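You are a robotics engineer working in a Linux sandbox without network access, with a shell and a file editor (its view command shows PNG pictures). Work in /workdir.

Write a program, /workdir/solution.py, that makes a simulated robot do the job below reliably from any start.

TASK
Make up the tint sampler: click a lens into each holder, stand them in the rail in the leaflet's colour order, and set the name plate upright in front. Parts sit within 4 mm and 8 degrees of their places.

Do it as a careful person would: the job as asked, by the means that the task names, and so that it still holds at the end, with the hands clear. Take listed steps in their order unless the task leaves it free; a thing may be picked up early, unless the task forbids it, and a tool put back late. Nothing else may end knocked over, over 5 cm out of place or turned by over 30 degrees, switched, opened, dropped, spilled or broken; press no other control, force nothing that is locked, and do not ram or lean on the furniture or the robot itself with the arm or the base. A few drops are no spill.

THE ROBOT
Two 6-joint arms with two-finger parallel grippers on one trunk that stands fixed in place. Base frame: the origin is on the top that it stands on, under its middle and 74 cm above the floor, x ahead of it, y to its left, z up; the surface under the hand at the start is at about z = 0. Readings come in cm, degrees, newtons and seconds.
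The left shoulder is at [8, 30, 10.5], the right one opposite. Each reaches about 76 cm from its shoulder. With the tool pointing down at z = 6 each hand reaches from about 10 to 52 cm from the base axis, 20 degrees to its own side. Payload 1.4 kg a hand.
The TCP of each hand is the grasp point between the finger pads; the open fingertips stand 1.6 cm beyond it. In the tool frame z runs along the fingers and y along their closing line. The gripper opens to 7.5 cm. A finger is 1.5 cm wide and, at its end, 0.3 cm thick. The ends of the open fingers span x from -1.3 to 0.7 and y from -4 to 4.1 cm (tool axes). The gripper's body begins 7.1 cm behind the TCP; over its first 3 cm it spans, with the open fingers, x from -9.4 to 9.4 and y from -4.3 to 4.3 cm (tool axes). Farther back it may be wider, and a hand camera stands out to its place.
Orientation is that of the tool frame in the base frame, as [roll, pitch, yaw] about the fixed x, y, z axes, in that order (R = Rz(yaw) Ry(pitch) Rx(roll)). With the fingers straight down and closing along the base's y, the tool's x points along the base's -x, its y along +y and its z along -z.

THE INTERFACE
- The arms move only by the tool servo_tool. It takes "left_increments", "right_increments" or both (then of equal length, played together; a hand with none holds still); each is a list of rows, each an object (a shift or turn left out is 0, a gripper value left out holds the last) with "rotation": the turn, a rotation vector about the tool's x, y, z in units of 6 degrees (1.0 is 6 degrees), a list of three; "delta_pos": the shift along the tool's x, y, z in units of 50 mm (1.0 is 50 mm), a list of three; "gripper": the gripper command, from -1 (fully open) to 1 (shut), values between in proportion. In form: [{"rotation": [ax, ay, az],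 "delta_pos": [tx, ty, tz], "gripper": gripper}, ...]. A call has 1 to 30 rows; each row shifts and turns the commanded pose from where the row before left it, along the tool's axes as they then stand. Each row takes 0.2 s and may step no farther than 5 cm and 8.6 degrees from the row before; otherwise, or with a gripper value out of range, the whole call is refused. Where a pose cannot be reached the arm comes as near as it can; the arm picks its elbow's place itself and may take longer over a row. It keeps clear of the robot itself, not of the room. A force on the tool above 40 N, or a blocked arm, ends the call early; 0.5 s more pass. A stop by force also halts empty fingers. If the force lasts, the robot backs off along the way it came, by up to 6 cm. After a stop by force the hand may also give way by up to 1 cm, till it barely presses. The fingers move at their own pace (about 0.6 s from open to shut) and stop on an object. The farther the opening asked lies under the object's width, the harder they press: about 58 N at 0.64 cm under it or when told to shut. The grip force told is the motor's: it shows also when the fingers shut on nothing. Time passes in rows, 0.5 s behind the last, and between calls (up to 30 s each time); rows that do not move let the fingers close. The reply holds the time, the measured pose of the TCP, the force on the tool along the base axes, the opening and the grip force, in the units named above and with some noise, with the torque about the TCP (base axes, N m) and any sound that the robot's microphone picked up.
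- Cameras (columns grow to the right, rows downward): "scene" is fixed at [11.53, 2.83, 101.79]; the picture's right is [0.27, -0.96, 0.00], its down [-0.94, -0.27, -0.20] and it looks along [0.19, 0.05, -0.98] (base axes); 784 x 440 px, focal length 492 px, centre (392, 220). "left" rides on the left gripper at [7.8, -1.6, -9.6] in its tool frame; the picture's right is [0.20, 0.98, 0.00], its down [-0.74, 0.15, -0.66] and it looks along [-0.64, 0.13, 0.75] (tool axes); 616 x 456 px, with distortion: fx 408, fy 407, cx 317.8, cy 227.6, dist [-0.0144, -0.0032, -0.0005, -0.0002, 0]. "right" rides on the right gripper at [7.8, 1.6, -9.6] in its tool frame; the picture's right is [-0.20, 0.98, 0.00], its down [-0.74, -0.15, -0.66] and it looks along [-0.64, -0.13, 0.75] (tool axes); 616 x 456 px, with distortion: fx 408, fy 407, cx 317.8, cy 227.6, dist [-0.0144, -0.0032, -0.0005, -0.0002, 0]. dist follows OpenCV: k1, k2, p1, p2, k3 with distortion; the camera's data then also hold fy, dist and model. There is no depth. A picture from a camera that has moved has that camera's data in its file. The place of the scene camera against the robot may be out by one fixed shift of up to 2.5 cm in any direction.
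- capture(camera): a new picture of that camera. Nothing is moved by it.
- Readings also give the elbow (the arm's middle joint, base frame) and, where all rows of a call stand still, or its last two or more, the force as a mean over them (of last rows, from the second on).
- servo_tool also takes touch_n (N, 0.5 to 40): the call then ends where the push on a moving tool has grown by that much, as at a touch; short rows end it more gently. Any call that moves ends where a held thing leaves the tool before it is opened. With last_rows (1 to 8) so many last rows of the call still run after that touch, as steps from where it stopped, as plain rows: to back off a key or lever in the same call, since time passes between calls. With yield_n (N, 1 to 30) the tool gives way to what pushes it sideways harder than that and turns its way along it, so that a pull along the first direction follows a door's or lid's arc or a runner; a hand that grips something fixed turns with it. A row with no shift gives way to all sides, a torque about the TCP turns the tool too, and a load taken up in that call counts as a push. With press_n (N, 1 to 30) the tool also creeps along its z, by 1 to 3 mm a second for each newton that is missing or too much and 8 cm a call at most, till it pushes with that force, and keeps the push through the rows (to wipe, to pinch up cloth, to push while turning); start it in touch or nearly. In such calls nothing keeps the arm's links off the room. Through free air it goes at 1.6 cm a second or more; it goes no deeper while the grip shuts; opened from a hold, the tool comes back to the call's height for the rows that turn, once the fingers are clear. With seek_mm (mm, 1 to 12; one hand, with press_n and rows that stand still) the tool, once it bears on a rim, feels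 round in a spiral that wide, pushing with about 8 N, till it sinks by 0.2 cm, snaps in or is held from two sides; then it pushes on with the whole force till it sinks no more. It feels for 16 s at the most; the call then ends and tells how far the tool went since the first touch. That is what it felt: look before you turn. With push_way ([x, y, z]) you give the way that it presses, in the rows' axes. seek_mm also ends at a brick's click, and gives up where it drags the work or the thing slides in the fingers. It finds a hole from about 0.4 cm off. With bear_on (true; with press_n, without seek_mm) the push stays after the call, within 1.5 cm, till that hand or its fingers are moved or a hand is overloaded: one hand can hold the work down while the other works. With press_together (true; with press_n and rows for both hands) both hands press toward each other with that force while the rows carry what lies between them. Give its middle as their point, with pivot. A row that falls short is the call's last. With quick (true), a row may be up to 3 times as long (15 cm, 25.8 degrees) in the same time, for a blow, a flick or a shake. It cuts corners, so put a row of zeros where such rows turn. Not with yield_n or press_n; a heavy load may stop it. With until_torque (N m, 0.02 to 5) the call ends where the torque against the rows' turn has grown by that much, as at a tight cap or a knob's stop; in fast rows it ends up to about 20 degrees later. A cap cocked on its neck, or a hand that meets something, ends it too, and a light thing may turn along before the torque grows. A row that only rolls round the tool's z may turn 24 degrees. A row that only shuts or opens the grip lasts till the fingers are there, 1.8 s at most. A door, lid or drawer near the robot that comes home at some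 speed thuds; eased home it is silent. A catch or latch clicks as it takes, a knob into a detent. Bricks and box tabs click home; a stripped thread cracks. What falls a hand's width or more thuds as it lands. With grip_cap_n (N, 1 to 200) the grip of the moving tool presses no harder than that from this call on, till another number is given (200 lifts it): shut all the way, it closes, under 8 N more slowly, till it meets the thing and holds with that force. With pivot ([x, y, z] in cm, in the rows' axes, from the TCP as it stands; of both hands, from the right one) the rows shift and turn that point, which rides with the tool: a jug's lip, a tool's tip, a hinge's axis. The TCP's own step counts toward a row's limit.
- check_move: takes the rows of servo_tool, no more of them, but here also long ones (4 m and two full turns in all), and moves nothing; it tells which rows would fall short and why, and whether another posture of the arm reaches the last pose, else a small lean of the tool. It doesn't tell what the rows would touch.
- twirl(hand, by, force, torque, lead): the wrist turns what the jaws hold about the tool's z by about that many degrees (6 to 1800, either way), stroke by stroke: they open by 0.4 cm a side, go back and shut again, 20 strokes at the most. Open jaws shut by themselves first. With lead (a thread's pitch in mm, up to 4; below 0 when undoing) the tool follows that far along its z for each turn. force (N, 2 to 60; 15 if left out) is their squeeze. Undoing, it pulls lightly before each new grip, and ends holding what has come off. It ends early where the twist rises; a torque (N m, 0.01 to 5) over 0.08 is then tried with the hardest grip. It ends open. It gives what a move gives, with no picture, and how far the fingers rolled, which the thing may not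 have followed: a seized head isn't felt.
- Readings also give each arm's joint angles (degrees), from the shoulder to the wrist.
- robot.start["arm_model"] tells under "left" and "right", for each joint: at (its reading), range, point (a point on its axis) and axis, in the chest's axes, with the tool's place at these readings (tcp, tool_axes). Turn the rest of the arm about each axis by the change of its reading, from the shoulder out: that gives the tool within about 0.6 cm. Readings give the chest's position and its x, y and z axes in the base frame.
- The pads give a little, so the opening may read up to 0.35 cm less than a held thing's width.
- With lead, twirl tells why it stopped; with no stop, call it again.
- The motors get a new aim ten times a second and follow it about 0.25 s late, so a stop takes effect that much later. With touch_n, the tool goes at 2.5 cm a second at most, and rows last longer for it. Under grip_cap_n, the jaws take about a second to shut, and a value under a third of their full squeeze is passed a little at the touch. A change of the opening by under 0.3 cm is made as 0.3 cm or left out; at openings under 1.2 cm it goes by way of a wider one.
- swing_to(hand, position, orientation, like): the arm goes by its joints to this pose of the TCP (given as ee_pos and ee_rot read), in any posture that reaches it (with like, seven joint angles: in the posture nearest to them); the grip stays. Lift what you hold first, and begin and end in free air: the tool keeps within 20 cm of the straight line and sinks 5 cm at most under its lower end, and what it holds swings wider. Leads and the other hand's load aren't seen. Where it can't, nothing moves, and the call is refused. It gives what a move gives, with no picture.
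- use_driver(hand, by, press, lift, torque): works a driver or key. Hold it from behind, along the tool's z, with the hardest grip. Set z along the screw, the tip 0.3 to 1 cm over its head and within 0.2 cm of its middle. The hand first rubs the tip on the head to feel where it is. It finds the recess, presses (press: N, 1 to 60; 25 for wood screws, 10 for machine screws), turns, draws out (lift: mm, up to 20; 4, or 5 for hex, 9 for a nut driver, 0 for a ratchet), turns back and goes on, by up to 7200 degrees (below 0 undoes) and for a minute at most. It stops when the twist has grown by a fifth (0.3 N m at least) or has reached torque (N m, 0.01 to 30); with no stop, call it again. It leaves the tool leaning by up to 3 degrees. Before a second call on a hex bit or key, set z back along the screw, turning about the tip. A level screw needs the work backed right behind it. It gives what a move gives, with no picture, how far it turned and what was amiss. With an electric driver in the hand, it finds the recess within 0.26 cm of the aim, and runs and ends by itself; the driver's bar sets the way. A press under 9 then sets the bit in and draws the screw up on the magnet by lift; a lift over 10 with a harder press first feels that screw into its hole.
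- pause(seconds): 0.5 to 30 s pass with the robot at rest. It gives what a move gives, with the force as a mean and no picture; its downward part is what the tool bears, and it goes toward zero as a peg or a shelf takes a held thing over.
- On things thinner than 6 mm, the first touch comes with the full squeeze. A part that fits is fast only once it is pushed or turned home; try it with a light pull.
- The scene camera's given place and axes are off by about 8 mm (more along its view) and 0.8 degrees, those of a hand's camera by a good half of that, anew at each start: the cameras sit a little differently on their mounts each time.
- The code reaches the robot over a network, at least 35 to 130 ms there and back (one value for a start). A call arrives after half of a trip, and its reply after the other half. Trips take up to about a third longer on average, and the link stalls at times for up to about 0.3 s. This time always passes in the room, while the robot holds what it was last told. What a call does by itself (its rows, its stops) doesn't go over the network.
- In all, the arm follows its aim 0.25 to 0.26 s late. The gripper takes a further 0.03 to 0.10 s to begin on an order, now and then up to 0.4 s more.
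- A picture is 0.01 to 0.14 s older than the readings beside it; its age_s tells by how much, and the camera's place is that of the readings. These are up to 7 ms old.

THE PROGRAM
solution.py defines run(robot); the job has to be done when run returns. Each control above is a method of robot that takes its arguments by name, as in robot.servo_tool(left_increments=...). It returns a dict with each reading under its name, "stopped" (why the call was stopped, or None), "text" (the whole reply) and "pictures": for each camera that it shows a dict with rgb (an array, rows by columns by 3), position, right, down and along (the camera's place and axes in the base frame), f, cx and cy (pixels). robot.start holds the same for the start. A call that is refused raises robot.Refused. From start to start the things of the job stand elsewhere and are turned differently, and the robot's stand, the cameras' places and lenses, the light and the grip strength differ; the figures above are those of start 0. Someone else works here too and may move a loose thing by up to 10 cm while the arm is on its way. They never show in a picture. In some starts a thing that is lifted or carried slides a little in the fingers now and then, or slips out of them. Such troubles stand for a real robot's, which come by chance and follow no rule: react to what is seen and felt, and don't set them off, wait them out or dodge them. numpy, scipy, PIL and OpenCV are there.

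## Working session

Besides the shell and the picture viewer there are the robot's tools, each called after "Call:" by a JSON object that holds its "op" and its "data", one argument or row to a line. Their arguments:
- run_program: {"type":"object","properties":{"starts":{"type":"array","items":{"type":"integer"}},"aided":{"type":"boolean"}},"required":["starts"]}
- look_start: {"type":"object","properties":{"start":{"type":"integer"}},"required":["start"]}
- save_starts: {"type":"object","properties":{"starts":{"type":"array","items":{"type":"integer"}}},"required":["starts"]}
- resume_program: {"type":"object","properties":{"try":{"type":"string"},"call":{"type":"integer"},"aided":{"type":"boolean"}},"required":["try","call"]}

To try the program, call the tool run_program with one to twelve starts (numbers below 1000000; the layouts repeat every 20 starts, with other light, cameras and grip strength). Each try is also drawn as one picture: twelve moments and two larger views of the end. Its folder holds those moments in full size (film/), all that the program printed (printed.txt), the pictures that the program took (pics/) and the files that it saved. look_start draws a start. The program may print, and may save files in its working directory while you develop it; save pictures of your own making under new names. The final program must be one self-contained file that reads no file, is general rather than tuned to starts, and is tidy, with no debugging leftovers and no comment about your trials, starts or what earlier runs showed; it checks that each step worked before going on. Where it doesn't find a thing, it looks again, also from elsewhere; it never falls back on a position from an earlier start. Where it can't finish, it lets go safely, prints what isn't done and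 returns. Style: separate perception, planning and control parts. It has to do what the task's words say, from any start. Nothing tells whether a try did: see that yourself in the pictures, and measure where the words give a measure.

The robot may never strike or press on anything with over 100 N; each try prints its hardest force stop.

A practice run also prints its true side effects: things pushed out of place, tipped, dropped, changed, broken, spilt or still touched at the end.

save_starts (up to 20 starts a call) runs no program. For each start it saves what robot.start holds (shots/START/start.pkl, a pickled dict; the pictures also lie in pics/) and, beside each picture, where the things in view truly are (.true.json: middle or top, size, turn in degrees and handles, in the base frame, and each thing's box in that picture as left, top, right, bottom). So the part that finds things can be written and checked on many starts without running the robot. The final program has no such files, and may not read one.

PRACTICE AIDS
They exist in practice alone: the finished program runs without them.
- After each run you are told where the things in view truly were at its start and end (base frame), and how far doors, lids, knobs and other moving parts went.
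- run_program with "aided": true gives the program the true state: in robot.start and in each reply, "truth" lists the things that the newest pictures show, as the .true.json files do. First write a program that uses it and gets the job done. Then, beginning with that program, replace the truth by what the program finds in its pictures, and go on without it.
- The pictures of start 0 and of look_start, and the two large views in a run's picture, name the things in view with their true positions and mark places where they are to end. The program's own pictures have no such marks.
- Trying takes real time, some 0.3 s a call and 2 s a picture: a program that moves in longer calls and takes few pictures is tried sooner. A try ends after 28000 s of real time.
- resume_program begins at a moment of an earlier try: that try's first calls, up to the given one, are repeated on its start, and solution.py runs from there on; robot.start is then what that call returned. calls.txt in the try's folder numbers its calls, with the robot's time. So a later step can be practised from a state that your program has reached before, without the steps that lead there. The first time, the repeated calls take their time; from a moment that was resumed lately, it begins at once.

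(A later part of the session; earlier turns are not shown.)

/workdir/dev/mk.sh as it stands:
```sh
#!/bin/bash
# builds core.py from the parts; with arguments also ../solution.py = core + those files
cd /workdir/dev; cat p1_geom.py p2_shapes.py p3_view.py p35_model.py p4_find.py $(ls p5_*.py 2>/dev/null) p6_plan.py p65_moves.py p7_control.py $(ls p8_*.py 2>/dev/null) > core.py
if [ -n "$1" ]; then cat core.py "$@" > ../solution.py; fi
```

```bash
cd /workdir/dev; cat p6_plan.py p65_moves.py
```

```text
# ======================================================================================
# Planning: postures and routes
# ======================================================================================

DOWN = np.diag([-1.0, 1.0, -1.0])
LANE_X = -7.4
SHOULDER_HEIGHT = 8.5
LEAST_SHOULDER_ROOM = 9.7


def tool_pose(place, yaw=0.0, pitch=0.0):
    """Fingers down, then leaning forward by the pitch, then turned by the yaw."""
    return pose(turn(Z * yaw) @ turn(-Y * pitch) @ DOWN, place)


def bearing(arm, place):
    """The yaw of a place as seen from an arm's shoulder, and its distance."""
    offset = (place - arm.true.foot[:3, 3])[:2]
    return float(np.degrees(np.arctan2(offset[1], offset[0]))), float(np.linalg.norm(offset))


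def shoulder_room(arm, tool):
    """The way from an arm's shoulder to the camera on its hand, for a pose of the tool as the motors read it."""
    camera = carry(tool, (7.8, -1.6 * arm.outward, -9.6)) - arm.chain.shoulder
    return camera - Z * min(camera[2], SHOULDER_HEIGHT)


def strain_of(arm, joints):
    """How awkward a posture is: near a joint's end or near the arm's own shoulder.  Infinite if too much so."""
    chain = arm.chain
    tool = chain.forward(joints)[0]
    room = np.linalg.norm(shoulder_room(arm, tool)) - LEAST_SHOULDER_ROOM
    margin = min(chain.margin(joints), (joints[2] - chain.limits[2, 0]) / 3)
    if margin < 2.5 or room < 0.6 or np.linalg.norm((tool[:3, 3] - chain.shoulder)[:2]) < 13.5:
        return np.inf
    return (max(0.0, 10 - margin) / 5) ** 2 + max(0.0, 2.2 - room) ** 2


def posture_for(arm, tool):
    """Joint angles that put the tool there, and their strain."""
    yaw, distance = bearing(arm, tool[:3, 3])
    if not 12 < distance < 68:
        return None, np.inf
    guess = arm.chain.home.copy()
    guess[0] += yaw - yaw_of(arm.true.foot)
    guess[5] += wrapped(yaw - yaw_of(tool[:, 1:]) + 90)
    joints = solve_joints(arm.true.tool_and_slopes, tool, guess)
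    return joints, np.inf if joints is None else strain_of(arm, joints)


def distance_to(points, bodies):
    least = np.inf
    for body in bodies:
        own = carry(inverse(body.frame), points)
        least = min([least] + [solid.distance(own) for solid in body.shape.solids])
    return least


def clearance(points, bodies):
    """How far these points keep from the bodies, the board and the leaflet's side of the table."""
    behind_board = BOARD_HALF[0] - STAND_BEHIND_BOARD_MIDDLE + 3.0
    return min(points[:, 2].min() - BOARD_TOP, (behind_board + 0.3 * points[:, 2] - points[:, 0]).min(),
               distance_to(points, bodies))


def load_points(load):
    if load is None:
        return np.zeros((0, 3))
    corners = np.concatenate([solid.corners for solid in load.shape.solids])
    return carry(load.frame, np.r_[corners, [corner + (other - corner) * share for corner, other in
                                             zip(corners[:4], corners[4:8]) for share in (0.25, 0.5, 0.75)]])


def leg_between(arm, first, second, pace):
    """Postures that take the tool straight from one posture's place to another's, or None."""
    start, end = (arm.true.tool_and_slopes(joints)[0] for joints in (first, second))
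    count = int(max(1, np.ceil(np.linalg.norm((end - start)[:3, 3]) / pace), np.ceil(np.abs(second - first).max() / 6)))
    postures = []
    for share in np.arange(1, count + 1) / count:
        guess = first + share * (second - first)
        tool = pose(arm.true.tool_and_slopes(guess)[0][:3, :3], (start + share * (end - start))[:3, 3])
        joints = solve_joints(arm.true.tool_and_slopes, tool, guess)
        if joints is None or arm.chain.margin(joints) < 1.0:
            return None
        postures.append(joints)
    return postures


def route_to(arm, target, bodies, gap, pace=1.6):
    """Postures that lead to the target clear of everything.  A load goes low, and round the stand if it can."""
    start = arm.tool()
    points = np.r_[hand_points(gap), load_points(arm.load)]
    ends = [clearance(carry(tool, points), bodies) for tool in (start, target)]

    def is_clear(joints):
        tool = arm.true.tool_and_slopes(joints)[0]
        needed = [room - 0.1 + 0.25 * np.linalg.norm((tool - end)[:3, 3]) for room, end in zip(ends, (start, target))]
        near_start = np.abs(joints - arm.true.joints).max() < 10
        return (near_start or strain_of(arm, joints) < np.inf) and \
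            clearance(carry(tool, points), bodies) > min([1.2] + needed)

    def cost(keys):
        places = np.array([key[:3, 3] for key in keys])
        along = np.concatenate([np.linspace(first, second, 12) for first, second in zip(places, places[1:])])
        over_stand = (along[1:, 0] > -BASE_HALF[0] - 2) & (np.abs(along[1:, 1]) < BASE_HALF[1] + 2)
        return np.linalg.norm(np.diff(along, axis=0), axis=1) @ (1 + 3 * over_stand * (arm.load is not None))

    options = []
    for height, lane in itertools.product((0.0, 7.0, 9.0, 12.0), (None, LANE_X, 2 * LANE_X)):
        first, last = (shifted(end, Z * max(0.0, height - end[2, 3])) for end in (start, target))
        vias = [] if lane is None else [shifted(end, X * min(0.0, lane - end[0, 3])) for end in (first, last)]
        options.append([start, first] + vias + [last, target])
    for keys in sorted(options, key=cost):
        route = [arm.true.joints]
        for before, key in zip(keys, keys[1:]):
            if np.abs(key - before).max() > 1e-6:
                joints = posture_for(arm, key)[0]
                leg = None if joints is None else leg_between(arm, route[-1], joints, pace)
                if leg is None or not all(map(is_clear, leg)):
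                    break
                route += leg + leg[-1:]
        else:
            return route[1:-1] or route
    raise Trouble(f'the {arm.side} arm has no clear way to {target[:3, 3].round(1)}')


def viewpoint(arm, place, bodies, swing=0.0, distance=12.0):
    """A pose from which the arm's camera has this place in the free part of its picture, or None."""
    yaw = bearing(arm, place)[0]
    for pitch, extra in itertools.product((0, 10, -10, 25, 40), (0, 30, -30, 60, -60)):
        tool = tool_pose(place, yaw + swing + extra, pitch) @ pose(place=(2.2, 0.0, -distance))
        points = carry(tool, np.r_[hand_points(0.0), load_points(arm.load)])
        if posture_for(arm, tool)[1] < 2 and clearance(points, bodies) > 2:
            return tool
    return None


# ======================================================================================
# Planning: grips, and who takes what where
# ======================================================================================

Hold = namedtuple('Hold', 'open_gap held_gaps release_gap')
HOLDS = {Lens: Hold(6.0, (3.6, 4.3), 5.2), Holder: Hold(3.2, (1.0, 1.55), 2.6), Plate: Hold(3.0, (0.08, 0.45), 1.6)}

# A move takes a thing, seen as turned by the spin, with the grip (the tool's pose in the thing's frame) to the goal.
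Move = namedtuple('Move', 'cost arm spin grip goal')
NO_MOVE = Move(np.inf, None, None, None, None)

PITCH_COSTS = {0: 0.0, -10: 0.3, 10: 0.4, 20: 1.5, -20: 2.5, 30: 4.0}
HOVER = 3.0
LENS_DROP = pose(place=(0.0, 0.0, HOLDER_THICKNESS + 0.51))
LENS_TOP = HOLDER_THICKNESS + 0.2
HANDLE_GRIP = 4.2 - HANDLE_END

# Where along the plate it may be gripped, and the cost: near its end, the hand's camera sees that end.
PLATE_GRIP_COSTS = {-2.0: 0.0, -3.0: 0.3, -1.0: 1.0, 0.0: 3.0, 2.0: 5.0, 4.0: 5.0}

# How a thing goes into its slot, in its own axes: its foot, its lean, the way up the slot, the way to push,
# and the offsets that it passes through.  A holder's foot runs down the back wall, and the push on it is
# steeper than the slot, so that it does not shove the stand.
Insertion = namedtuple('Insertion', 'foot lean up push approach entry mouth descent bottom')
HOLDER_FOOT = -X * HANDLE_END
FOOT_TO_WALL = pose(place=HOLDER_FOOT) @ pose(turn(-Y * 1.2)) @ pose(place=-HOLDER_FOOT)
INSERTIONS = {
    Holder: Insertion(HOLDER_FOOT, FOOT_TO_WALL, X, -unit([1.0, 0.0, 0.36]), [(3.8, 0, 1.8), (3.65, 0, 0.55)],
                      (3.3, 0, 0.45), (2.7, 0, 0.45), [(2.1, 0, 0.3), (1.6, 0, -0.25)], (0.0, 0, -0.25)),
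    Plate: Insertion(np.zeros(3), np.eye(4), Z, -Z, [(0, 0, 1.9)],
                     (0, 0, 1.3), (0, 0, 0.75), [(0, 0, 0.3)], (0, 0, 0.0))}


def pinch(place, depth, pitch, yaw=0.0):
    """The tool's pose with the middle of its pads at this place, and its fingertips so far below."""
    pad = carry(tool_pose((0, 0, 0), 0.0, pitch), polygon(PAD_OUTLINE, 0.02, closed=False)[0])
    level = pad[:, 2].min() + depth
    below = pad[pad[:, 2] <= level, 0]
    return flat_pose(*place, yaw) @ tool_pose((-(below.min() + below.max()) / 2, 0.0, -level), 0.0, pitch)


def grips_for(thing):
    """The ways to take a thing, each with its cost."""
    if isinstance(thing, Lens):
        depth = min(0.43, thing.frame[2, 3] - BOARD_TOP)
        return [(cost * 0.43 / depth, pinch((0, 0, 0), depth, pitch)) for pitch, cost in PITCH_COSTS.items()]
    if isinstance(thing, Holder):
        return [(cost + yaw / 180, pinch((HANDLE_GRIP, 0, HANDLE_TOP), 0.62, pitch, yaw))
                for pitch, cost in PITCH_COSTS.items() for yaw in (0, 180)]
    return [(cost / 2 + extra, pinch((along, 0, PLATE_HEIGHT), 1.6, pitch))
            for pitch, cost in PITCH_COSTS.items() for along, extra in PLATE_GRIP_COSTS.items()]


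def hover_over(frame):
    return frame @ pose(place=Z * HOVER)


def stations_at(frame):
    """The outermost poses that a thing has on its way to this place."""
    is_in_rail = frame[2, 0] > 0.5
    return [frame, hover_over(frame)] + [frame @ pose(place=INSERTIONS[Holder].approach[0])] * int(is_in_rail)


class Planner:
    def __init__(self, arms, bench):
        self.arms, self.bench = arms, bench
        self.strains = {}
        self.chance = np.random.default_rng(0)

    def whim(self, thing):
        """A chance cost, so that a thing that has given trouble is tried in other ways."""
        return self.chance.uniform(0.0, 0.7 * thing.troubles)

    def strain(self, arm, tool):
        key = (arm.side, *np.round(tool[:3] * [10, 10, 10, 1]).ravel())
        if key not in self.strains:
            self.strains[key] = posture_for(arm, tool)[1]
        return self.strains[key]

    def effort(self, arm, frame, grip, gap, others):
        """The strain of gripping so at this place and over it; infinite if the fingers have no room."""
        strain = 0.0
        for station in stations_at(frame):
            if strain < np.inf:
                strain += self.strain(arm, station @ grip)
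        if strain == np.inf:
            return strain
        points = carry(frame @ grip, hand_points(gap + 0.4))
        above_board = points + Z * max(0.0, BOARD_TOP - points[:, 2].min())
        return strain if clearance(above_board, others) > -0.05 else np.inf

    def easiest_spin(self, arm, kind, frame, grip, gap, others):
        """The least effort over the turns that leave a thing the same, and that turn."""
        if kind is Lens:
            ahead = bearing(arm, frame[:3, 3])[0] - yaw_of(frame)
            spins = [(abs(extra) / 100, ahead + extra) for extra in (0, 30, -30, 60, -60, 90, -90)]
        else:
            spins = [(0.0, 0.0), (3.0, 180.0)] if kind is Plate else [(0.0, 0.0)]
        best = (np.inf, None)
        for cost, yaw in spins:
            if cost < best[0]:
                spin = flat_pose(0, 0, 0, yaw)
                cost += self.effort(arm, frame @ spin, grip, gap, others)
                best = min(best, (cost, spin), key=lambda option: option[0])
        return best

    def move(self, thing, goal, start=None):
        """The easiest way to bring a thing, from where it is or from this start, to the goal in one grip."""
        start = thing.frame if start is None else start
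        kind, hold = type(thing), HOLDS[type(thing)]
        others = [body for body in self.bench.bodies() if body is not thing]
        best = NO_MOVE
        if thing is self.bench.held and start is thing.frame:
            arm = next(arm for arm in self.arms if arm.load is not None)
            putting, turned = self.easiest_spin(arm, kind, goal, inverse(arm.load.frame), hold.release_gap, others)
            return Move(putting, arm, None, None, goal @ turned) if putting < np.inf else best
        for arm, (cost, grip) in itertools.product(self.arms, grips_for(thing)):
            distances = [bearing(arm, frame[:3, 3])[1] for frame in (start, goal)]
            cost += sum(distances) / 200 + self.whim(thing)
            if cost < best.cost and distances[0] < 60:
                taking, spin = self.easiest_spin(arm, kind, start, grip, hold.open_gap, others)
                if cost + taking < best.cost:
                    putting, turned = self.easiest_spin(arm, kind, goal, grip, hold.release_gap, others)
                    if cost + taking + putting < best.cost:
                        best = Move(cost + taking + putting, arm, spin, grip, goal @ turned)
        return best

    def free_places(self, thing):
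        """Poses in which a thing can lie on the board well clear of all else, the nearest first."""
        others = [body for body in self.bench.bodies() if body is not thing]
        outline = thing.shape.probes[:, 1]
        yaws = (0, 75, -75, 105, -105) if isinstance(thing, Holder) else (0,)
        middle = pose(place=-thing.shape.probes[:, 0].mean(0) * [1, 1, 0])
        places = [flat_pose(x, y, thing.heights[-1], yaw) @ middle
                  for x in (-11.0, -14.0, -17.0) for y in np.arange(-32.0, 33.0, 4.0) for yaw in yaws]
        for frame in sorted(places, key=lambda frame: np.linalg.norm((frame - thing.frame)[:2, 3])):
            points = carry(frame, outline)
            if points[:, 0].min() > -BOARD_HALF[0] - STAND_BEHIND_BOARD_MIDDLE and distance_to(points, others) > 0.8:
                yield frame

    def next_move(self, thing, goal):
        """The move to the goal, or else to a free place from which there is one; and whether it is the last."""
        direct = self.move(thing, goal)
        best = (direct.cost, direct)
        if not isinstance(thing, Plate):
            for frame in self.free_places(thing):
                if best[0] < 9.0:
                    break
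                onward = self.move(thing, goal, frame)
                first = self.move(thing, frame) if onward.cost + 5 < best[0] else NO_MOVE
                best = min(best, (5 + first.cost + onward.cost, first), key=lambda option: option[0])
        if best[0] == np.inf:
            raise Trouble(f'no arm can bring the {thing.name} to its place')
        return best[1], best[1] is direct

    def direct_move(self, thing, goal):
        move = self.move(thing, goal)
        if move is NO_MOVE:
            raise Trouble(f'no arm can reach the {thing.name}')
        return move

    def move_aside(self, thing):
        for frame in self.free_places(thing):
            move = self.move(thing, frame)
            if move is not NO_MOVE:
                return move
        raise Trouble(f'there is no free place for the {thing.name}')

    def next_pair(self, lenses, holders):
        """The held or else the easiest lens and its holder, when all are paired so that they are easy to bring."""
        costs = np.array([[min(20.0, self.move(lens, holder.frame @ LENS_DROP).cost)
                           + min(8.0, self.move(holder, self.bench.stand.frame @ slot_place(lens.slot)).cost)
                           for holder in holders] for lens in lenses])
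        costs -= 100 * np.array([[lens is self.bench.held] for lens in lenses])
        i, j = min(zip(*linear_sum_assignment(costs)), key=lambda pair: costs[pair])
        return lenses[i], holders[j]

    def press(self, holder):
        """The arm to press on the middle of the holder's lens, the holder, and the tool's pose on it."""
        options = []
        for arm, (pitch, cost) in itertools.product(self.arms, PITCH_COSTS.items()):
            grip = pinch((0, 0, 0), 0.02, pitch)
            others = [body for body in self.bench.bodies() if body is not holder]
            top = holder.frame @ pose(place=Z * LENS_TOP)
            effort, spin = self.easiest_spin(arm, Lens, top, grip, 0.0, others)
            if effort < np.inf:
                cost += effort + bearing(arm, top[:3, 3])[1] / 100 + 1.0 * arm.parked + self.whim(holder)
                options.append((cost, arm, holder, pose(place=Z * LENS_TOP) @ spin @ grip))
        if not options:
            raise Trouble('no arm can press on the lens')
        return min(options, key=lambda option: option[0])[1:]
```

```bash
cd /workdir/dev; cat p7_control.py; cat spy.py drop.py tiltdata.py
```

```text
# ======================================================================================
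# Control: moving an arm
# ======================================================================================

WIDEST_GAP = 7.5
PAD_GIVE = 0.05
ROWS_A_CALL = 30
FINE = (0.05, 0.05, 0.05, 0.7, 0.7, 0.7)
FAIR = (0.12, 0.12, 0.12, 1.2, 1.2, 1.2)
ROUGH = (0.3, 0.3, 0.3, 2.5, 2.5, 2.5)
GRIPPING = (0.1, 0.1, 0.06, 1.0, 1.0, 1.2)
HELD_OFF = 0.5
JOINT_STIFFNESS = np.array([1.4, 1.4, 1.4, 0.175, 0.175, 0.175])  # N m a degree


class Trouble(Exception):
    """A step could not be done."""


def read_pose(reply, side):
    return pose(Rotation.from_euler('xyz', reply[side + '_ee_rot'], degrees=True).as_matrix(), reply[side + '_ee_pos'])


def rows_between(first, second, longest=4.8, widest=8.2):
    """Rows of the servo tool that lead from one commanded pose to another."""
    step = step_between(first, second)
    count = int(max(1, np.ceil(np.linalg.norm(step[:3]) / longest), np.ceil(np.linalg.norm(step[3:]) / widest)))
    return [{'delta_pos': (turn(step[3:] * i / count).T @ step[:3] / count / 5).tolist(),
             'rotation': (step[3:] / count / 6).tolist()} for i in range(count)]


class Friction:
    """How far each joint trails its command, and what kick frees it for a small step."""

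    WIDTH = np.array([0.38, 0.5, 0.24, 0.5, 0.65, 0.56])
    WIDTH_BY_LOAD = np.array([0.0, 0.09, 0.16, 0.36, 0.0, 0.0])  # degrees a N m
    LATE_ROWS = np.array([0.0, 0.0, 0.0, 1.2, 1.2, 1.2])
    SCATTER = 0.1
    KICK_YIELD = np.array([0.3, 0.35, 0.55, 0.4, 0.3, 0.35])
    LARGEST_KICK = 0.5

    def __init__(self, chain):
        self.chain = chain
        self.values = np.c_[np.zeros(6), self.WIDTH]
        self.covariance = np.tile(np.diag([0.2, 0.12]) ** 2, (6, 1, 1))
        self.breakaway = np.tile([0.2, 0.6, 0.4, 0.3, 0.55, 0.3], (2, 1)).T

    def lead(self, joints, way):
        widths = self.values[:, 1] + self.WIDTH_BY_LOAD * np.abs(self.chain.weight_torques(joints))
        return self.values[:, 0] + widths * way

    def kick(self, joints, change):
        """The lead that, kept up for one row, moves each joint by this much."""
        way = np.sign(change)
        return self.lead(joints, way) + way * self.breakaway[range(6), (way > 0).astype(int)] + change / self.KICK_YIELD

    def doubt(self, degrees):
        self.covariance += np.diag([degrees, degrees / 2]) ** 2

    def learn_lead(self, joints, way, aim):
        self.doubt(0.05)
        surprise = np.clip(aim - joints - self.lead(joints, way), -0.6, 0.6)
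        for j in np.flatnonzero(way):
            slope = np.array([1.0, way[j]])
            spread = self.covariance[j] @ slope
            gain = spread / (slope @ spread + 0.18 ** 2)
            self.values[j] += gain * surprise[j]
            self.covariance[j] -= np.outer(gain, spread)

    def learn_kick(self, asked, moved):
        for j in np.flatnonzero(asked):
            way = np.sign(asked[j])
            lacking = np.clip(way * (asked[j] - moved[j]) / self.KICK_YIELD[j], -0.6, 0.6)
            self.breakaway[j, int(way > 0)] += 0.45 * lacking
        self.breakaway = np.clip(self.breakaway, -0.3, 1.5)


class Arm:
    """One arm.  Its targets are true poses of the tool."""

    def __init__(self, robot, side):
        self.robot, self.side = robot, side
        self.outward = 1 if side == 'left' else -1
        self.chain = Chain(robot.start, side)
        self.command = read_pose(robot.start, side)
        self.true = TrueArm(self.chain, inverse(self.command) @ stated_camera_pose(robot.start['pictures'][side]))
        self.friction = Friction(self.chain)
        self.aim = self.chain.home
        self.load = None
        self.parked = True
        self.astray = False
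        self.heard = ''
        self.note(robot.start)

    def note(self, reply):
        coarse = np.array(reply[self.side + '_joint angles'])[self.chain.moving]
        fine = solve_joints(self.chain.tool_and_slopes, read_pose(reply, self.side), coarse)
        self.true.follow(coarse if fine is None else fine)
        self.gap = reply[self.side + '_finger_gap']
        self.force = np.array(reply.get(self.side + '_mean force', reply[self.side + '_force']))
        self.heard += str(reply.get('heard', ''))

    def tool(self):
        return self.true.tool()

    def send(self, aims, rest=0, gap=None):
        """Command joint angles, a row each, then rest for some rows."""
        rows = []
        for aim in aims:
            command = self.chain.forward(aim)[0]
            room = shoulder_room(self, command)
            command = shifted(command, unit(room) * max(0.0, LEAST_SHOULDER_ROOM - np.linalg.norm(room)))
            rows += rows_between(self.command, command)
            self.command, self.aim = command, aim
        rows += [{} for _ in range(rest)]
        if gap is not None:
            rows[0]['gripper'] = float(np.clip(1 - 2 * gap / WIDEST_GAP, -1, 1))
        for first in range(0, len(rows), ROWS_A_CALL):
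            try:
                reply = self.robot.servo_tool(**{self.side + '_increments': rows[first:first + ROWS_A_CALL]})
            except self.robot.Refused as refusal:
                raise Trouble(f'a move of the {self.side} arm was refused: {refusal}') from refusal
            self.note(reply)
            if reply['stopped'] or 'out of reach' in reply['text']:
                self.start_afresh(reply)
                raise Trouble(f"the {self.side} arm stopped: {reply['stopped'] or 'it fell short'}")

    def start_afresh(self, reply):
        """Make the measured pose the commanded one.  A stop does that by itself, falling short does not."""
        self.aim, self.command = self.true.joints, read_pose(reply, self.side)
        self.friction.doubt(0.7)
        if not reply['stopped']:
            position, orientation, joints = (reply[f'{self.side}_{name}'] for name in ('ee_pos', 'ee_rot', 'joint angles'))
            with contextlib.suppress(self.robot.Refused):
                self.note(self.robot.swing_to(hand=self.side, position=position, orientation=orientation, like=joints))

    def relax(self):
        """Give the command under which friction holds each joint best where it is."""
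        self.send([self.true.joints + self.friction.lead(self.true.joints, 0)])

    def set_gap(self, gap):
        self.relax()
        self.send([], 3, gap)

    def follow(self, route, rest=2, gap=None, free=True):
        """Go through joint angles, a row each, leading every joint by its friction and its lateness."""
        route = [self.true.joints] + list(route)
        ways = np.clip(np.diff(route, axis=0) / 0.03, -1, 1)
        aims = np.array([self.true.motor_angles(joints) + self.friction.lead(joints, way)
                         for joints, way in zip(route, np.r_[ways[:1], ways])])
        rows = np.arange(len(aims))
        aims = np.array([np.interp(rows + late, rows, aim) for aim, late in zip(aims.T, Friction.LATE_ROWS)]).T
        self.send(aims, rest, gap)
        if free and rest:
            moving = np.abs(route[-1] - route[max(0, len(route) - 5)]) > 0.8
            self.friction.learn_lead(self.true.joints, np.trunc(ways[-1]) * moving, self.aim)

    def joints_for(self, tool, guess):
        joints = solve_joints(self.true.tool_and_slopes, tool, guess)
        if joints is None or self.chain.margin(joints) < 1.0:
            raise Trouble(f'the {self.side} arm cannot reach {tool[:3, 3].round(1)}')
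        return joints

    def slide(self, target, pace=0.5, gap=None, free=True):
        """Go straight to the target, by so many cm a row."""
        start, route = self.tool(), [self.true.joints]
        step = step_between(start, target)
        count = int(max(1, np.ceil(np.linalg.norm(step[:3]) / pace), np.ceil(np.linalg.norm(step[3:]) / pace / 2.5)))
        for i in range(count):
            route.append(self.joints_for(nudged(start, step * (i + 1) / count), route[-1]))
        self.follow(route[1:], 2, gap, free)

    def settle(self, target, tolerance=FINE, tries=12):
        """Nudge single joints till the tool is within the tolerance, given along and about its axes.

        If it does not get there it may be touching something, so what was learned about friction is dropped.
        """
        tolerance, distances, friction = np.array(tolerance), [], copy.deepcopy(self.friction)
        for _ in range(tries):
            tool, slopes = self.true.tool_and_slopes(self.true.joints)
            error = step_between(tool, target) / tolerance
            if np.abs(error).max() <= 1:
                return
            distances.append(np.linalg.norm((target - tool)[:3, 3]))
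            if len(distances) > 3 and min(distances[-4:]) > HELD_OFF:
                self.friction = friction
                self.friction.doubt(0.7)
                raise Trouble(f'something holds the {self.side} arm off its place')
            before = self.true.joints
            change = self.true.motor_angles(before + best_nudge(slopes / tolerance[:, None], error)) - before
            kicked = np.abs(change) < Friction.LARGEST_KICK
            way = np.sign(change) * ~kicked
            last = before + change * ~kicked + self.friction.lead(before, way)
            self.send([np.where(kicked, before + self.friction.kick(before, change), last), last], int(way.any()))
            self.friction.learn_lead(self.true.joints, way, self.aim)
            self.friction.learn_kick(change * kicked, self.true.joints - before)
        self.friction = friction

    def press(self, target, point, force):
        """Aim at the target, and beyond it by what makes this point of the tool push with the force.

        Returns where the point has got to, with the arm's bending allowed for.
        """
        joints = self.joints_for(target, self.true.joints)
        tool, axes, points = self.chain.forward(joints)
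        own_force = tool[:3, :3] @ target[:3, :3].T @ force
        torques = (axes * np.cross(carry(tool, point) - points, own_force)).sum(1) / 100
        yields = torques / JOINT_STIFFNESS
        aim = joints + yields + self.friction.lead(joints, np.clip(yields / 0.5, -1, 1))
        self.send([(self.aim + aim) / 2, aim], 2)
        return carry(self.true.tool_and_slopes(self.true.joints - TrueArm.GIVE * torques)[0], point)

    def picture(self):
        return self.robot.capture(camera=self.side)['pictures'][self.side]

    def view(self):
        view = View(self.picture())
        block_fingers(view, self.true.mount, self.gap)
        return view

    def find_own_camera(self):
        """Measure the camera's place on the hand by the fingers.  False if they do not show clearly."""
        pictures = []
        for gap, squeeze in ((WIDEST_GAP, 0.0), (0.0, PAD_GIVE)):
            self.set_gap(gap)
            pictures.append((self.picture(), self.gap - squeeze))
        mount, support = fit_mount(pictures, self.true.mount)
        if support > 0.75:
            self.true.mount = mount
        return support > 0.75


def best_nudge(slopes, error):
    """The turn of some joints that should leave the least error, given that each one slips a little."""
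    best = (np.inf, None)
    for chosen in itertools.product((False, True), repeat=6):
        if any(chosen):
            used = slopes[:, chosen]
            change = np.zeros(6)
            change[list(chosen)] = np.linalg.lstsq(used, error, rcond=None)[0]
            cost = np.sum((error - slopes @ change) ** 2) + Friction.SCATTER ** 2 * np.sum(used ** 2)
            best = min(best, (cost, change), key=lambda option: option[0])
    return best[1]


import pickle,builtins,time
np.set_printoptions(precision=2,suppress=True,linewidth=200)
_np=0; _f=None; _job=None; _spy=None; _rec=[]
def L(*a):
    global _f
    _f=_f or open("log.txt","w"); builtins.print(f'[{len(_spy.log) if _spy else 0}]',*a,file=_f,flush=True)
def print(*a):
    L('PRINT',*a)
    global _np
    _np+=1
    if _np<7 or not a[0].startswith('Trouble'): builtins.print(f'[{len(_spy.log)}]',*a)
class Spy:
    def __init__(s,r): s.r=r; s.start=r.start; s.log=[]; s.Refused=r.Refused
    def __getattr__(s,n):
        f=getattr(s.r,n)
        def g(**k):
            o=f(**k); p=dict(o)
            if n=='capture': p['pictures']={c:{a:b for a,b in d.items() if a!='rgb'} for c,d in o['pictures'].items()}
            s.log.append((n,k,p))
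            if o.get('stopped') or o.get('heard'): L('REPLY',o.get('stopped'),o.get('heard'))
            return o
        return g
def _d(x):
    if isinstance(x,Thing): return f'{x.name}{x.slot if not getattr(x,"lens",None) else x.lens.slot}@{x.frame[:3,3]}/{yaw_of(x.frame):.0f}'
    if isinstance(x,Arm): return x.side
    if isinstance(x,Move) and x.arm: return f'move({x.arm.side} {x.cost:.1f} pitch {"-" if x.grip is None else round(np.degrees(np.arcsin(-x.grip[2,0])))})'
    if isinstance(x,np.ndarray) and x.shape==(4,4): return f'{x[:3,3]}/{yaw_of(x):.0f}'
    return '' if callable(x) else str(x)
def _wrap(cls,name,after=None,before=True):
    f=getattr(cls,name)
    def g(s,*a,**k):
        if before: L(name.upper(),*map(_d,a))
        r=f(s,*a,**k)
        if after:
            try: after(s,r,*a,**k)
            except Exception as e: L('SPYERR',name,repr(e))
        return r
    setattr(cls,name,g)
_wrap(Job,'carry_out'); _wrap(Job,'inspect',lambda s,r,*a:a or [L(' final',_d(t),t.placed and step_between(s.bench.goal_of(t),t.frame),t.lost) for t in s.bench.things]+[L(' stand',_d(s.bench.stand.frame))],False)
_wrap(Hands,'push',lambda s,r,a,g:L(' short',round(r,2)),False)
for _n in ('push_home','pick_up','set_down','lay_in','click','sweep_in','insert','recover','park'): _wrap(Hands,_n)
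_wrap(Bench,'search_slot',lambda s,r,g,t:L('  slot search',_d(t),t.lost,step_between(s.goal_of(t),t.frame),round(t.support,2),t.seen),False)
_wrap(Job,'find_again'); _wrap(Bench,'admit'); _wrap(Job,'read_leaflet',lambda s,r,_:L('slots',[_d(l) for l in s.bench.all(Lens)]))
_wrap(Bench,'recognise',lambda s,r,t:L(' recognise',_d(t),round(t.support,2),t.tints,r) if r or not s.missing(type(t)) else 0,False)
_wrap(Bench,'first_look',lambda s,r,a:L('first',a.side,r),False)
_wrap(Arm,'find_own_camera',lambda s,r:L('mount',s.side,r),False)
_settle=Arm.settle
def _settle2(s,t,tol=FINE,*a):
    n=len(_spy.log); e=step_between(s.tool(),t); _settle(s,t,tol,*a)
    if len(_spy.log)>n: L(' settled',tol[0],'from',e[:3],'in',len(_spy.log)-n,'to',round(np.abs(step_between(s.tool(),t)/tol).max(),1))
Arm.settle=_settle2
_slide=Arm.slide
def _slide2(s,t,*a,**k):
    _slide(s,t,*a,**k); H=_job.hands; b=H.bench
    if b.held is not None and b.goal_of(b.held) is not None and np.linalg.norm(H.foot_in_slot(s))<4.5: L('  foot',H.foot_in_slot(s),'err',step_between(t,s.tool()),'F',s.force)
Arm.slide=_slide2
_init=Job.__init__
def _init2(s,r):
    global _job
    _init(s,r); _job=s
Job.__init__=_init2
_wrap(Arm,'press',lambda s,r,t,p,f:L(' press',round(np.linalg.norm(f)),'force',s.force,'off',carry(s.tool(),p)-carry(t,p),s.heard[-10:] if np.linalg.norm(f)>10 else ''),False)
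_wrap(Hands,'let_go',lambda s,r,a:L(' let go',_d(r),'' if s.bench.goal_of(r) is None else step_between(s.bench.goal_of(r),r.frame)),False)
_wrap(Hands,'confirm',lambda s,r,a,t:L('  confirmed',_d(t),round(t.support,2),t.seen,step_between(s.bench.goal_of(t),t.frame) if t.placed else '',tint_of(r,t) if getattr(t,'lens',None) and t.frame[2,3]<2 else ''),False)
_look=Bench.look
def _look2(s,arm):
    T=arm.tool(); ld=arm.load and arm.load.frame; st=[(t.name,t.frame,t.lost,t is s.held) for t in s.things]; cov=arm.true.camera_covariance()
    r=_look(s,arm)
    L('  look',arm.side,'FAILED' if r is None else step_between(T,arm.tool()),*(['load',step_between(ld,arm.load.frame),round(arm.load.support,2),round(arm.gap,2)] if arm.load else []),'stand',s.stand.frame[:2,3],round(yaw_of(s.stand.frame),2),round(s.stand.support,2),s.stand.seen,*['LOST '+_d(t) for t in s.things if t.lost])
    for t in s.things:
        if r is not None and t.placed and t.seen>=15: L('     placed',_d(t),step_between(s.goal_of(t),t.frame),round(t.support,2),t.seen)
    _rec.append(dict(stand=s.stand.frame,ok=r is not None,call=len(_spy.log),side=arm.side,before=T,tool=arm.tool(),cov=cov,mount=arm.true.mount,gap=arm.gap,load0=ld,load=arm.load and arm.load.frame,held=s.held and s.held.name,things0=st,things=[(t.name,t.frame,t.lost,t is s.held,getattr(t,'lens',None) is not None,t.support,t.seen) for t in s.things],props=[(p.shape.solids[0].corners,p.frame) for p in s.props]))
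    return r
Bench.look=_look2
_run=run
def run(robot):
    global _spy
    _spy=Spy(robot); t0=time.process_time()
    try: _run(_spy)
    finally:
        L('cpu',round(time.process_time()-t0)); pickle.dump((robot.start,_spy.log),open('log.pkl','wb')); pickle.dump(_rec,open('looks.pkl','wb'))


# practice only: let things fall on the way, to try the recovery
_DROP={'holder':(0.6,6,20),'lens':(0.25,3,16)}
_rng=None; _dropped=set()
def _carry_over(s,arm,goal):
    global _rng
    _rng=_rng or np.random.default_rng(int(abs(_spy.start['left_ee_pos'][2])*1000))
    t=s.bench.held; route=route_to(arm,hover_over(goal)@inverse(arm.load.frame),s.bench.obstacles(),arm.gap)
    if t.name in _DROP and id(t) not in _dropped:
        _dropped.add(id(t)); p,a,b=_DROP[t.name]
        if _rng.random()<p:
            P=np.array([arm.tool()[:3,3]]+[arm.true.tool_and_slopes(j)[0][:3,3] for j in route]); D=3+np.cumsum(np.linalg.norm(np.diff(P,axis=0),axis=1))
            k=int(min(len(route),np.searchsorted(D,_rng.uniform(a,b))+1))
            arm.follow(route[:k]); L('DROP',_d(t),'at',_d(arm.tool()@arm.load.frame),'path',round(D[k-1]))
            arm.send([],3,HOLDS[type(t)].open_gap); arm.send([],3,0.0)
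            raise Trouble('dropped on purpose')
    s.travel(arm,hover_over(goal)@inverse(arm.load.frame))
Hands.carry_over=_carry_over

# practice only: let lenses fall on the rings, and look at them
_rng=None
def _lay_in(s,arm,holder,goal):
    global _rng
    _rng=_rng or np.random.default_rng(int(abs(_spy.start['left_ee_pos'][2])*1000))
    s.carry_over(arm,goal); s.confirm(arm,holder)
    r=_rng.choice([0.3,0.4,0.5,0.6,0.8,1.1,1.6,2.4]); a=_rng.uniform(0,6.283); h=_rng.uniform(0.8,2.5)
    s.come_near(arm,shifted(s.lowered(arm,goal,BOARD_TOP+HOLDER_THICKNESS+h),r*np.array([np.cos(a),np.sin(a),0])))
    lens=s.bench.held; L('DROP',_d(lens),'at',_d(arm.tool()@arm.load.frame),'path',0,'off',r,h,'tint',lens.tint)
    s.bench.fill(holder,s.let_go(arm)); holder.clicked=True; holder.troubles=100
    arm.slide(shifted(arm.tool(),2*Z))
    p=holder.frame[:3,3]
    _job.look_round([(arm,(p[0],p[1]*arm.outward,sw)) for sw in (0,40,-40)],lambda:False)
    t=holder.frame@flat_pose(0,0,0.9,bearing(arm,p)[0]+_rng.uniform(-50,50))@pinch((0,0,0),0.0,0)
    s.travel(arm,shifted(t,3*Z),6.0); s.look(arm); arm.slide(shifted(t,0.8*Z)); s.look(arm); arm.slide(shifted(t,3*Z))
    holder.lost=False
Hands.lay_in=_lay_in
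_ns=Job.next_step
def _ns2(s):
    r=_ns(s)
    if r is None or isinstance(r[1],Plate): raise Trouble('enough')
    return r
Job.next_step=_ns2
```

```bash
cd /workdir/dev; cat replay.py resume.py mkres.sh ed.py ringcases.py t17.py pc.py lg.sh; cat p35_model.py | head -160; ls /workdir /workdir/runs 2>/dev/null | head -40
```

```text
import sys,glob,pickle,os,pc
d=glob.glob('../runs/*'+sys.argv[1])[-1]; F,log=pc.files(d); start,_=pickle.load(open(d+'/log.pkl','rb'))
import core; src=open('keep.py').read().replace("job.planner.strains={}","st=job.planner.strains; job.planner.strains={}").replace(".write(b.getvalue())",".write(b.getvalue()); job.planner.strains=st")
core.pickle=pickle; exec(src,core.__dict__)
class Fake:
    class Refused(Exception): pass
    def __init__(s): s.start=start; s.n=0
    def capture(s,camera):
        s.n+=1; assert log[s.n-1][0]=='capture',s.n
        return {'pictures':{camera:pc.picture(F,log,s.n)}}
    def servo_tool(s,**k):
        s.n+=1; assert log[s.n-1][0]=='servo_tool' and [len(v) for v in k.values()]==[len(v) for v in log[s.n-1][1].values()],s.n
        return log[s.n-1][2]
f=Fake(); ns=core.Job.next_step
def ns2(s):
    core._keep(s,f.n,d)
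    if f.n>int(sys.argv[2]): sys.exit()
    return ns(s)
core.Job.next_step=ns2; core.run(f)

import base64,io,zlib
class _U(pickle.Unpickler):
    def find_class(s,m,n): return globals()[n] if m in('core','<run_path>') else super().find_class(m,n)
    def persistent_load(s,k): return {'lens':Lens.bare,'holder':Holder.bare,'filled':Holder.filled,'plate':Plate.bare,'free':Plate.free,'StandShape':StandShape(),'BoardShape':BoardShape(),'robot':_spy}[k]
def _run(robot):
    global _job
    job=_job=_U(io.BytesIO(zlib.decompress(base64.b64decode(_STATE)))).load()
    for a in job.arms:
        if not hasattr(a.friction,'chain'): a.friction=Friction(a.chain)
    for n,(step,thing) in zip(range(_STEPS),iter(job.next_step,None)): thing.troubles+=not job.attempt(step,thing)
    if _STEPS>50: job.attempt(job.inspect); job.leave()
    print('left:',job.left_undone())
#!/bin/bash
# mkres.sh run call steps [more files]
cd /workdir/dev; d=$(ls -d ../runs/*$1 | tail -1)
python3 -c "import base64,zlib;print('\n_STATE=%r\n_STEPS=$3'%base64.b64encode(zlib.compress(open('$d/states/$2.pkl','rb').read())))" > state.py
./mk.sh spy.py resume.py state.py "${@:4}"
def sub(f,*pairs):
    s=open(f).read()
    for a,b in pairs:
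        assert s.count(a)==1,(f,s.count(a),a); s=s.replace(a,b)
    open(f,'w').write(s)
import sys,glob,pickle,re,numpy as np,pc,core as S,drops
np.set_printoptions(precision=2,suppress=True,linewidth=200)
COL='yellow orange pink purple blue green grey'.split()
def cases(run='027'):
  for d in sorted(glob.glob('../runs/'+run+'*')):
    F,log=pc.files(d); start=pickle.load(open(d+'/log.pkl','rb'))[0]; st=drops.stand_of(start,log); R=pickle.load(open(d+'/looks.pkl','rb'))
    L=[l for l in open(d+'/log.txt') if 'DROP' in l]
    for l in L:
        m=re.match(r'\[(\d+)\] DROP lens(\S)@.* at \[(.*?)\].* off (\S+) (\S+) tint \[(.*?)\]',l)
        c=int(m[1]); at=np.array(m[3].split(),float); col=COL[int(m[2])]
        T=next(e[2]['truth'] for e in log[c+2:c+40] if e[0]=='capture' and any(t['name'].startswith(col) for t in e[2]['truth']))
        t=next(t for t in T if t['name'].startswith(col)); true=np.array(t['centre'])-st
        rs=[r for r in R if r['call']>c and r['ok']][:5]; rs=[r for i,r in enumerate(rs) if r['held'] is None and np.linalg.norm(r['tool'][:2,3]-at[:2])<(9 if i<3 else 1.5+float(m[4]))]
        ring=min((x[1] for x in rs[0]['things'] if x[0]=='holder'),key=lambda f:np.linalg.norm(f[:2,3]-at[:2]))
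        H=[(np.array(h['centre'])-st,h['yaw']) for h in T if 'holder' in h['name']]
        hc,hy=min(H,key=lambda h:np.linalg.norm(h[0][:2]-S.carry(ring,[-2.67,0,0])[:2])); tr=hc[:2]+2.67*ring[:2,0]
        yield dict(run=d[-3:],F=F,log=log,c=c,col=col,at=at,true=true,tilt=t['tilt'],rs=rs,ring=ring,off=true[:2]-tr,tint=np.array(m[6].split(),float),asked=float(m[4]))
def sighting(k,r):
    v=S.View(pc.picture(k['F'],k['log'],r['call'])); S.block_fingers(v,r['mount'],r['gap']); return S.Sighting(v,r['tool']@r['mount'])
if __name__=='__main__':
    import cv2,mont
    C=sorted(cases(),key=lambda k:np.linalg.norm(k['off'])); ims=[]
    print('; '.join(f"{k['run']} {k['col'][:4]} d{np.linalg.norm(k['off']):.2f} z{k['true'][2]:.1f} t{k['tilt']}" for k in C))
    for k in C:
        if k['col']=='grey':
            row=[]
            for r in k['rs']:
                g=sighting(k,r); u=g.view.project(S.carry(S.inverse(g.camera),k['true'])).astype(int); h=int(1500/np.linalg.norm(g.camera[:3,3]-k['true']))
                row.append(cv2.resize(cv2.getRectSubPix(g.view.rgb,(2*h,2*h),(float(u[0]),float(u[1])))[::-1,::-1,::-1],(200,200)))
            ims.append(np.hstack(row+[np.zeros((200,200,3),np.uint8)]*(5-len(row))))
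    cv2.imwrite('m1.png',np.vstack(ims))
import sys,glob,pickle,re,numpy as np,pc,core as S,t11,drops,time
np.set_printoptions(precision=1,suppress=True,linewidth=200)
def known_of(r):
    B=[S.Body(S._st,r['stand'])]
    for name,f,lost,held,filled,sup,seen in r['things']:
        if lost or held: continue
        K={'lens':S.Lens,'holder':S.Holder,'name plate':S.Plate}[name]
        B.append(K(K.filled if filled else (S.Plate.free if name=='name plate' and abs(f[1,3])<25 else K.bare),f))
    return B+[S.Body(S.PropShape(S.Solid(c)),f) for c,f in r['props']]
def cases(runs):
  for run in runs:
    d=glob.glob('../runs/*'+run)[-1]; F,log=pc.files(d); start=pickle.load(open(d+'/log.pkl','rb'))[0]; st=drops.stand_of(start,log); R=pickle.load(open(d+'/looks.pkl','rb'))
    for l in open(d+'/log.txt'):
        m=re.match(r'\[(\d+)\] DROP (lens|holder)(\S)@.* at \[(.*?)\].* path (\d+)',l)
        if not m: continue
        c=int(m[1]); at=np.array(m[4].split(),float); col='yellow orange pink purple blue green grey'.split()[int(m[3])]
        seen=[t for e in log[c+2:c+40] if e[0]=='capture' for t in e[2].get('truth',[]) if t['name'].startswith(col)]
        true=np.array(seen[0]['centre'])-st
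        if true[0]>5 or (seen[0]['tilt']==0 and true[2]<1.75) or true[2]==2.3 and seen[0]['tilt']==0: continue
        yield run,F,log,c,m[2],at,true,seen[0]['tilt'],[r for r in R if r['call']>c and r['ok']][:3]
if __name__=='__main__':
  for run,F,log,c,kind,at,true,tilt,rs in cases(sys.argv[1:]):
    print(run[-3:],c,kind,true,tilt); K=S.Lens if kind=='lens' else S.Holder
    for r in rs:
        v=S.View(pc.picture(F,log,r['call'])); S.block_fingers(v,r['mount'],r['gap']); pc.scene(S,r); g=S.Sighting(v,r['tool']@r['mount'])
        t=K(K.bare if kind=='lens' else K.filled,S.flat_pose(*at)); known=known_of(r); t0=time.time()
        fits=S.leaning_fits(g,t,known); out=[]
        fits=[f for f in fits if not any(type(k) is K and np.linalg.norm((k.frame-f.frame)[:2,3])<1.5 for k in known)]
        good=lambda f:np.linalg.norm(S.carry(f.frame,[0,0,0.68*(kind=='holder')])[:2]-true[:2])<1.2
        for sel in (True,False):
            f=next((f for f in fits if good(f)==sel and f.seen>=20),None)
            out.append('-' if f is None else f"{S.carry(f.frame,[0,0,0.68*(kind=='holder')])-true} t{np.linalg.norm(S.tilt_of(f.frame)):.0f} s{f.support:.2f}/{f.seen} sh{f.share_in(g):.1f} {'so' if f.stands_out(g) else ''}")
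        print('     ',r['call'],' | bad '.join(out),'%.1fs'%(time.time()-t0))
"""pc.py run call call ... : montage (m1.png) of the captures at these log numbers; option -o draws the model's edges"""
import pickle,sys,glob,os,cv2,numpy as np,mont
def files(d):
    start,log=pickle.load(open(d+'/log.pkl','rb'))
    fs=sorted((f for f in glob.glob(d+'/pics/*.png') if not os.path.basename(f).startswith('000')),key=lambda f:int(os.path.basename(f).split('_')[0]))
    idx=[i+1 for i,e in enumerate(log) if e[0]=='capture']
    assert len(idx)==len(fs),(len(idx),len(fs))
    return dict(zip(idx,fs)),log
def picture(F,log,c):
    side=log[c-1][1]['camera']; p=dict(log[c-1][2]['pictures'][side]); p['rgb']=cv2.imread(F[c])[:,:,::-1].copy(); return p
def scene(S,r):
    S._st=getattr(S,"_st",None) or S.StandShape(); B=[S.Body(S.BoardShape(),np.eye(4)),S.Body(S._st,r.get('stand',np.eye(4)))]
    for name,f,lost,held,filled,sup,seen in r['things']:
        sh={'lens':S.Lens.bare,'holder':S.Holder.filled if filled else S.Holder.bare,'name plate':S.Plate.bare if abs(f[1,3])>25 and not held else S.Plate.free}[name]
        if held: B.append(S.Body(sh,r['tool']@r['load']))
        elif not lost: B.append(S.Body(sh,f))
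    return B
if __name__=='__main__':
    a=sys.argv[1:]; ov='-o' in a; a=[x for x in a if x!='-o']; d=glob.glob('../runs/*'+a[0])[-1] if not os.path.isdir(a[0]) else a[0]
    F,log=files(d); ims=[]; R={r['call']:r for r in pickle.load(open(d+'/looks.pkl','rb'))}
    for c in map(int,a[1:]):
        im=cv2.imread(F[c])[::-1,::-1].copy()
        if ov and c in R:
            import core as S,dbg
            r=R[c]; v=S.View(picture(F,log,c)); S.block_fingers(v,r['mount'],r['gap']); im=dbg.overlay(S,v,r['tool']@r['mount'],scene(S,r),scale=1)
        cv2.putText(im,str(c),(4,20),0,0.7,(0,255,255),2); ims.append(im)
    n=len(ims); mont.mont(ims,'m1.png',min(n,3) if n!=4 else 2,False,float(os.environ.get('SC',0.7 if n>2 else 1.0)))
#!/bin/bash
# lg.sh run from to : part of the log
d=$(ls -d ../runs/*$1 | tail -1); awk -F'[][]' -v a=$2 -v b=$3 '$2>=a && $2<=b' $d/log.txt | grep -v "${4:-  placed holder}" | sed 's/  */ /g; s/\[ /[/g; s/ \]/]/g' | cut -c1-${W:-170}


# ======================================================================================
# Perception: where the arms truly are
# ======================================================================================

class Chain:
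    """An arm's kinematics as its motors read them."""

    def __init__(self, start, side):
        model = start['arm_model'][side]
        chest = pose(np.array(start['chest axes']).T, start['chest position'])
        self.moving = [i for i, (low, high) in enumerate(model['range']) if high > low]
        self.home = np.array(model['at'])[self.moving]
        self.limits = np.array(model['range'])[self.moving]
        self.points = carry(chest, np.array(model['point'])[self.moving])
        self.axes = unit(np.array(model['axis'])[self.moving] @ chest[:3, :3].T)
        self.tool = chest @ pose(Rotation.from_matrix(np.array(model['tool_axes']).T).as_matrix(), model['tcp'])
        self.shoulder = self.points[0] * [1, 1, 0]

    def forward(self, joints):
        """The tool's pose, and each joint's axis and a point on it."""
        link, axes, points = np.eye(4), [], []
        for point, axis, angle in zip(self.points, self.axes, joints - self.home):
            axes.append(link[:3, :3] @ axis)
            points.append(carry(link, point))
            rotation = turn(axis * angle)
            link = link @ pose(rotation, point - rotation @ point)
        return link @ self.tool, np.array(axes), np.array(points)

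    def tool_and_slopes(self, joints):
        """The tool's pose, and its nudge for a degree of each joint."""
        tool, axes, points = self.forward(joints)
        return tool, nudges_by_turns(tool, axes, points)

    def weight_torques(self, joints):
        """Roughly what the arm's own weight asks of each joint, in N m."""
        tool, axes, points = self.forward(joints)
        masses = ((2, (points[1] + points[2]) / 2, 1.2), (3, (points[2] + points[3]) / 2, 1.0),
                  (4, points[4], 0.5), (6, carry(tool, (1.0, 0.0, -9.0)), 0.9))
        torques = np.zeros(6)
        for bearers, place, kg in masses:
            lever = place - points[:bearers]
            torques[:bearers] += 0.0981 * kg * (axes[:bearers, 1] * lever[:, 0] - axes[:bearers, 0] * lever[:, 1])
        return torques

    def margin(self, joints):
        return float(np.minimum(joints - self.limits[:, 0], self.limits[:, 1] - joints).min())


def nudges_by_turns(frame, axes, points):
    """The nudge of a frame (one column each) for a turn of one degree about each axis."""
    shifts = np.radians(np.cross(axes, frame[:3, 3] - points))
    return np.r_[(shifts @ frame[:3, :3]).T, (axes @ frame[:3, :3]).T]


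def passed_on(offset):
    """The matrix that turns a frame's nudge into that of a frame fixed to it at this offset."""
    slides = np.r_[offset[:3, :3].T, np.zeros((3, 3))]
    return np.c_[slides, nudges_by_turns(offset, np.eye(3), np.zeros((3, 3)))]


def solve_joints(tool_and_slopes, target, joints):
    """Joint angles that put the tool at the target, or None."""
    weights = np.array([1, 1, 1, 0.35, 0.35, 0.35])
    for _ in range(30):
        tool, slopes = tool_and_slopes(joints)
        error = step_between(tool, target) * weights
        if np.abs(error).max() < 0.002:
            return joints
        slopes = slopes * weights[:, None]
        change = np.linalg.solve(slopes.T @ slopes + 1e-4 * np.eye(6), slopes.T @ error)
        joints = joints + change * min(1.0, 25 / np.abs(change).max())
    return None


class TrueArm:
    """A Kalman estimate, fed by the hand's camera, of how the arm differs from its readings."""

    OFFSET, SAG, BACKLASH, LOCAL, BASE, TOOL = (slice(i, i + 6) for i in range(0, 36, 6))
    LOCAL_SPREAD = np.array([0.06, 0.06, 0.06, 0.12, 0.12, 0.1])
    LOCAL_RANGE = 40.0
    PLAY = 0.17
    GIVE = np.array([0.0, 0.1, 0.05, 0.5, 0.5, 0.0])  # degrees a N m
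    PICTURE_NOISE = np.array([0.015, 0.015, 0.02, 0.05, 0.05, 0.05])

    def __init__(self, chain, mount):
        self.chain = chain
        self.mount = mount
        self.joints = chain.home
        self.foot = pose(place=chain.shoulder)
        self.play = np.zeros(6)
        self.state = np.zeros(36)
        self.state[self.SAG] = self.GIVE
        self.state[self.BACKLASH] = (-0.16, -0.03, -0.01, -0.05, -0.08, -0.05)
        spread = np.r_[[1.5, 1.5, 2.0, 2.5, 2.5, 2.0], [0.01, 0.15, 0.2, 0.6, 0.6, 0.3], [0.04] * 6,
                       self.LOCAL_SPREAD, [1.2, 1.2, 1.0, 0.7, 1.0, 1.0], [0.15, 0.15, 0.15, 0.4, 0.4, 0.4]]
        self.covariance = np.diag(spread ** 2)
        self.correct(chain.tool @ mount, np.diag(np.array([1.0, 1.0, 0.8, 5.0, 5.0, 5.0]) ** -2.0))

    def refer_to(self, frame):
        """From now on give all poses in this frame, whose place is known only roughly."""
        self.foot = inverse(frame) @ self.foot
        self.covariance[self.BASE, self.BASE] += np.diag([2.0, 2.0, 0.0, 0.0, 0.0, 3.0]) ** 2

    def follow(self, joints):
        """Take note that the motors have turned to these angles."""
        moved = joints - self.joints
        self.play = np.clip(self.play + moved / self.PLAY, -1, 1)
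        self.joints = joints
        keep = np.ones(len(self.state))
        keep[self.LOCAL] = np.exp(-np.linalg.norm(moved) / self.LOCAL_RANGE)
        self.state *= keep
        self.covariance *= np.outer(keep, keep)
        self.covariance[self.LOCAL, self.LOCAL] += np.diag((1 - keep[self.LOCAL] ** 2) * self.LOCAL_SPREAD ** 2)

    def motor_angles(self, joints):
        """The motors' angles for these joint angles, once the gears' play is taken up."""
        way = np.clip((joints - self.joints) / 0.02 + self.play, -1, 1)
        return joints - self.state[self.BACKLASH] * (way - self.play)

    def tool_and_slopes(self, joints):
        state = self.state
        true_joints = (joints + state[self.OFFSET] + state[self.LOCAL] + state[self.BACKLASH] * self.play
                       + state[self.SAG] * self.chain.weight_torques(joints))
        tool, slopes = self.chain.tool_and_slopes(true_joints)
        on_foot = shifted(tool, -self.chain.shoulder)
        return nudged(nudged(self.foot, state[self.BASE]) @ on_foot, state[self.TOOL]), slopes

    def tool(self):
        return self.tool_and_slopes(self.joints)[0]

    def camera(self):
        return self.tool() @ self.mount

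    def camera_slopes(self):
        tool, by_joints = self.tool_and_slopes(self.joints)
        by_base = passed_on(inverse(self.foot) @ tool)
        return passed_on(self.mount) @ np.c_[by_joints, by_joints * self.chain.weight_torques(self.joints),
                                             by_joints * self.play, by_joints, by_base, np.eye(6)]

    def camera_covariance(self):
        slopes = self.camera_slopes()
        return slopes @ self.covariance @ slopes.T + np.diag(self.PICTURE_NOISE ** 2)

    def correct(self, camera, information):
        """Learn from a measured pose of the camera."""
        noise = np.linalg.inv(information + 1e-4 * np.eye(6)) + np.diag(self.PICTURE_NOISE ** 2)
        surprise = step_between(self.camera(), camera)
        self.covariance *= np.clip(surprise @ np.linalg.solve(self.camera_covariance() + noise, surprise) / 30, 1, 4)
        before = self.state.copy()
        for _ in range(3):
            slopes = self.camera_slopes()
            gain = self.covariance @ slopes.T @ np.linalg.inv(slopes @ self.covariance @ slopes.T + noise)
            self.state = before + gain @ (step_between(self.camera(), camera) + slopes @ (self.state - before))
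        rest = np.eye(len(before)) - gain @ slopes
        self.covariance = rest @ self.covariance @ rest.T + gain @ noise @ gain.T
/workdir:
bak016
bak017
bak024
bak025
dev
pics
runs
shots
solution.py
start0

/workdir/runs:
002_start1
003_start0
004_start0
005_start9
006_start13
006_start15
007_start0
008_start3
009_start0
010_start0
011_start0
012_start0
013_start100
013_start105
014_start100
014_start103
014_start106
014_start107
014_start108
014_start109
014_start110
014_start112
014_start114
014_start117
014_start118
014_start119
```

```bash
cd /workdir/dev; ./mk.sh /dev/null; cmp core.py core026.py; cmp core.py ../solution.py; wc ../solution.py
```

```text
  2492  13556 118398 ../solution.py
```

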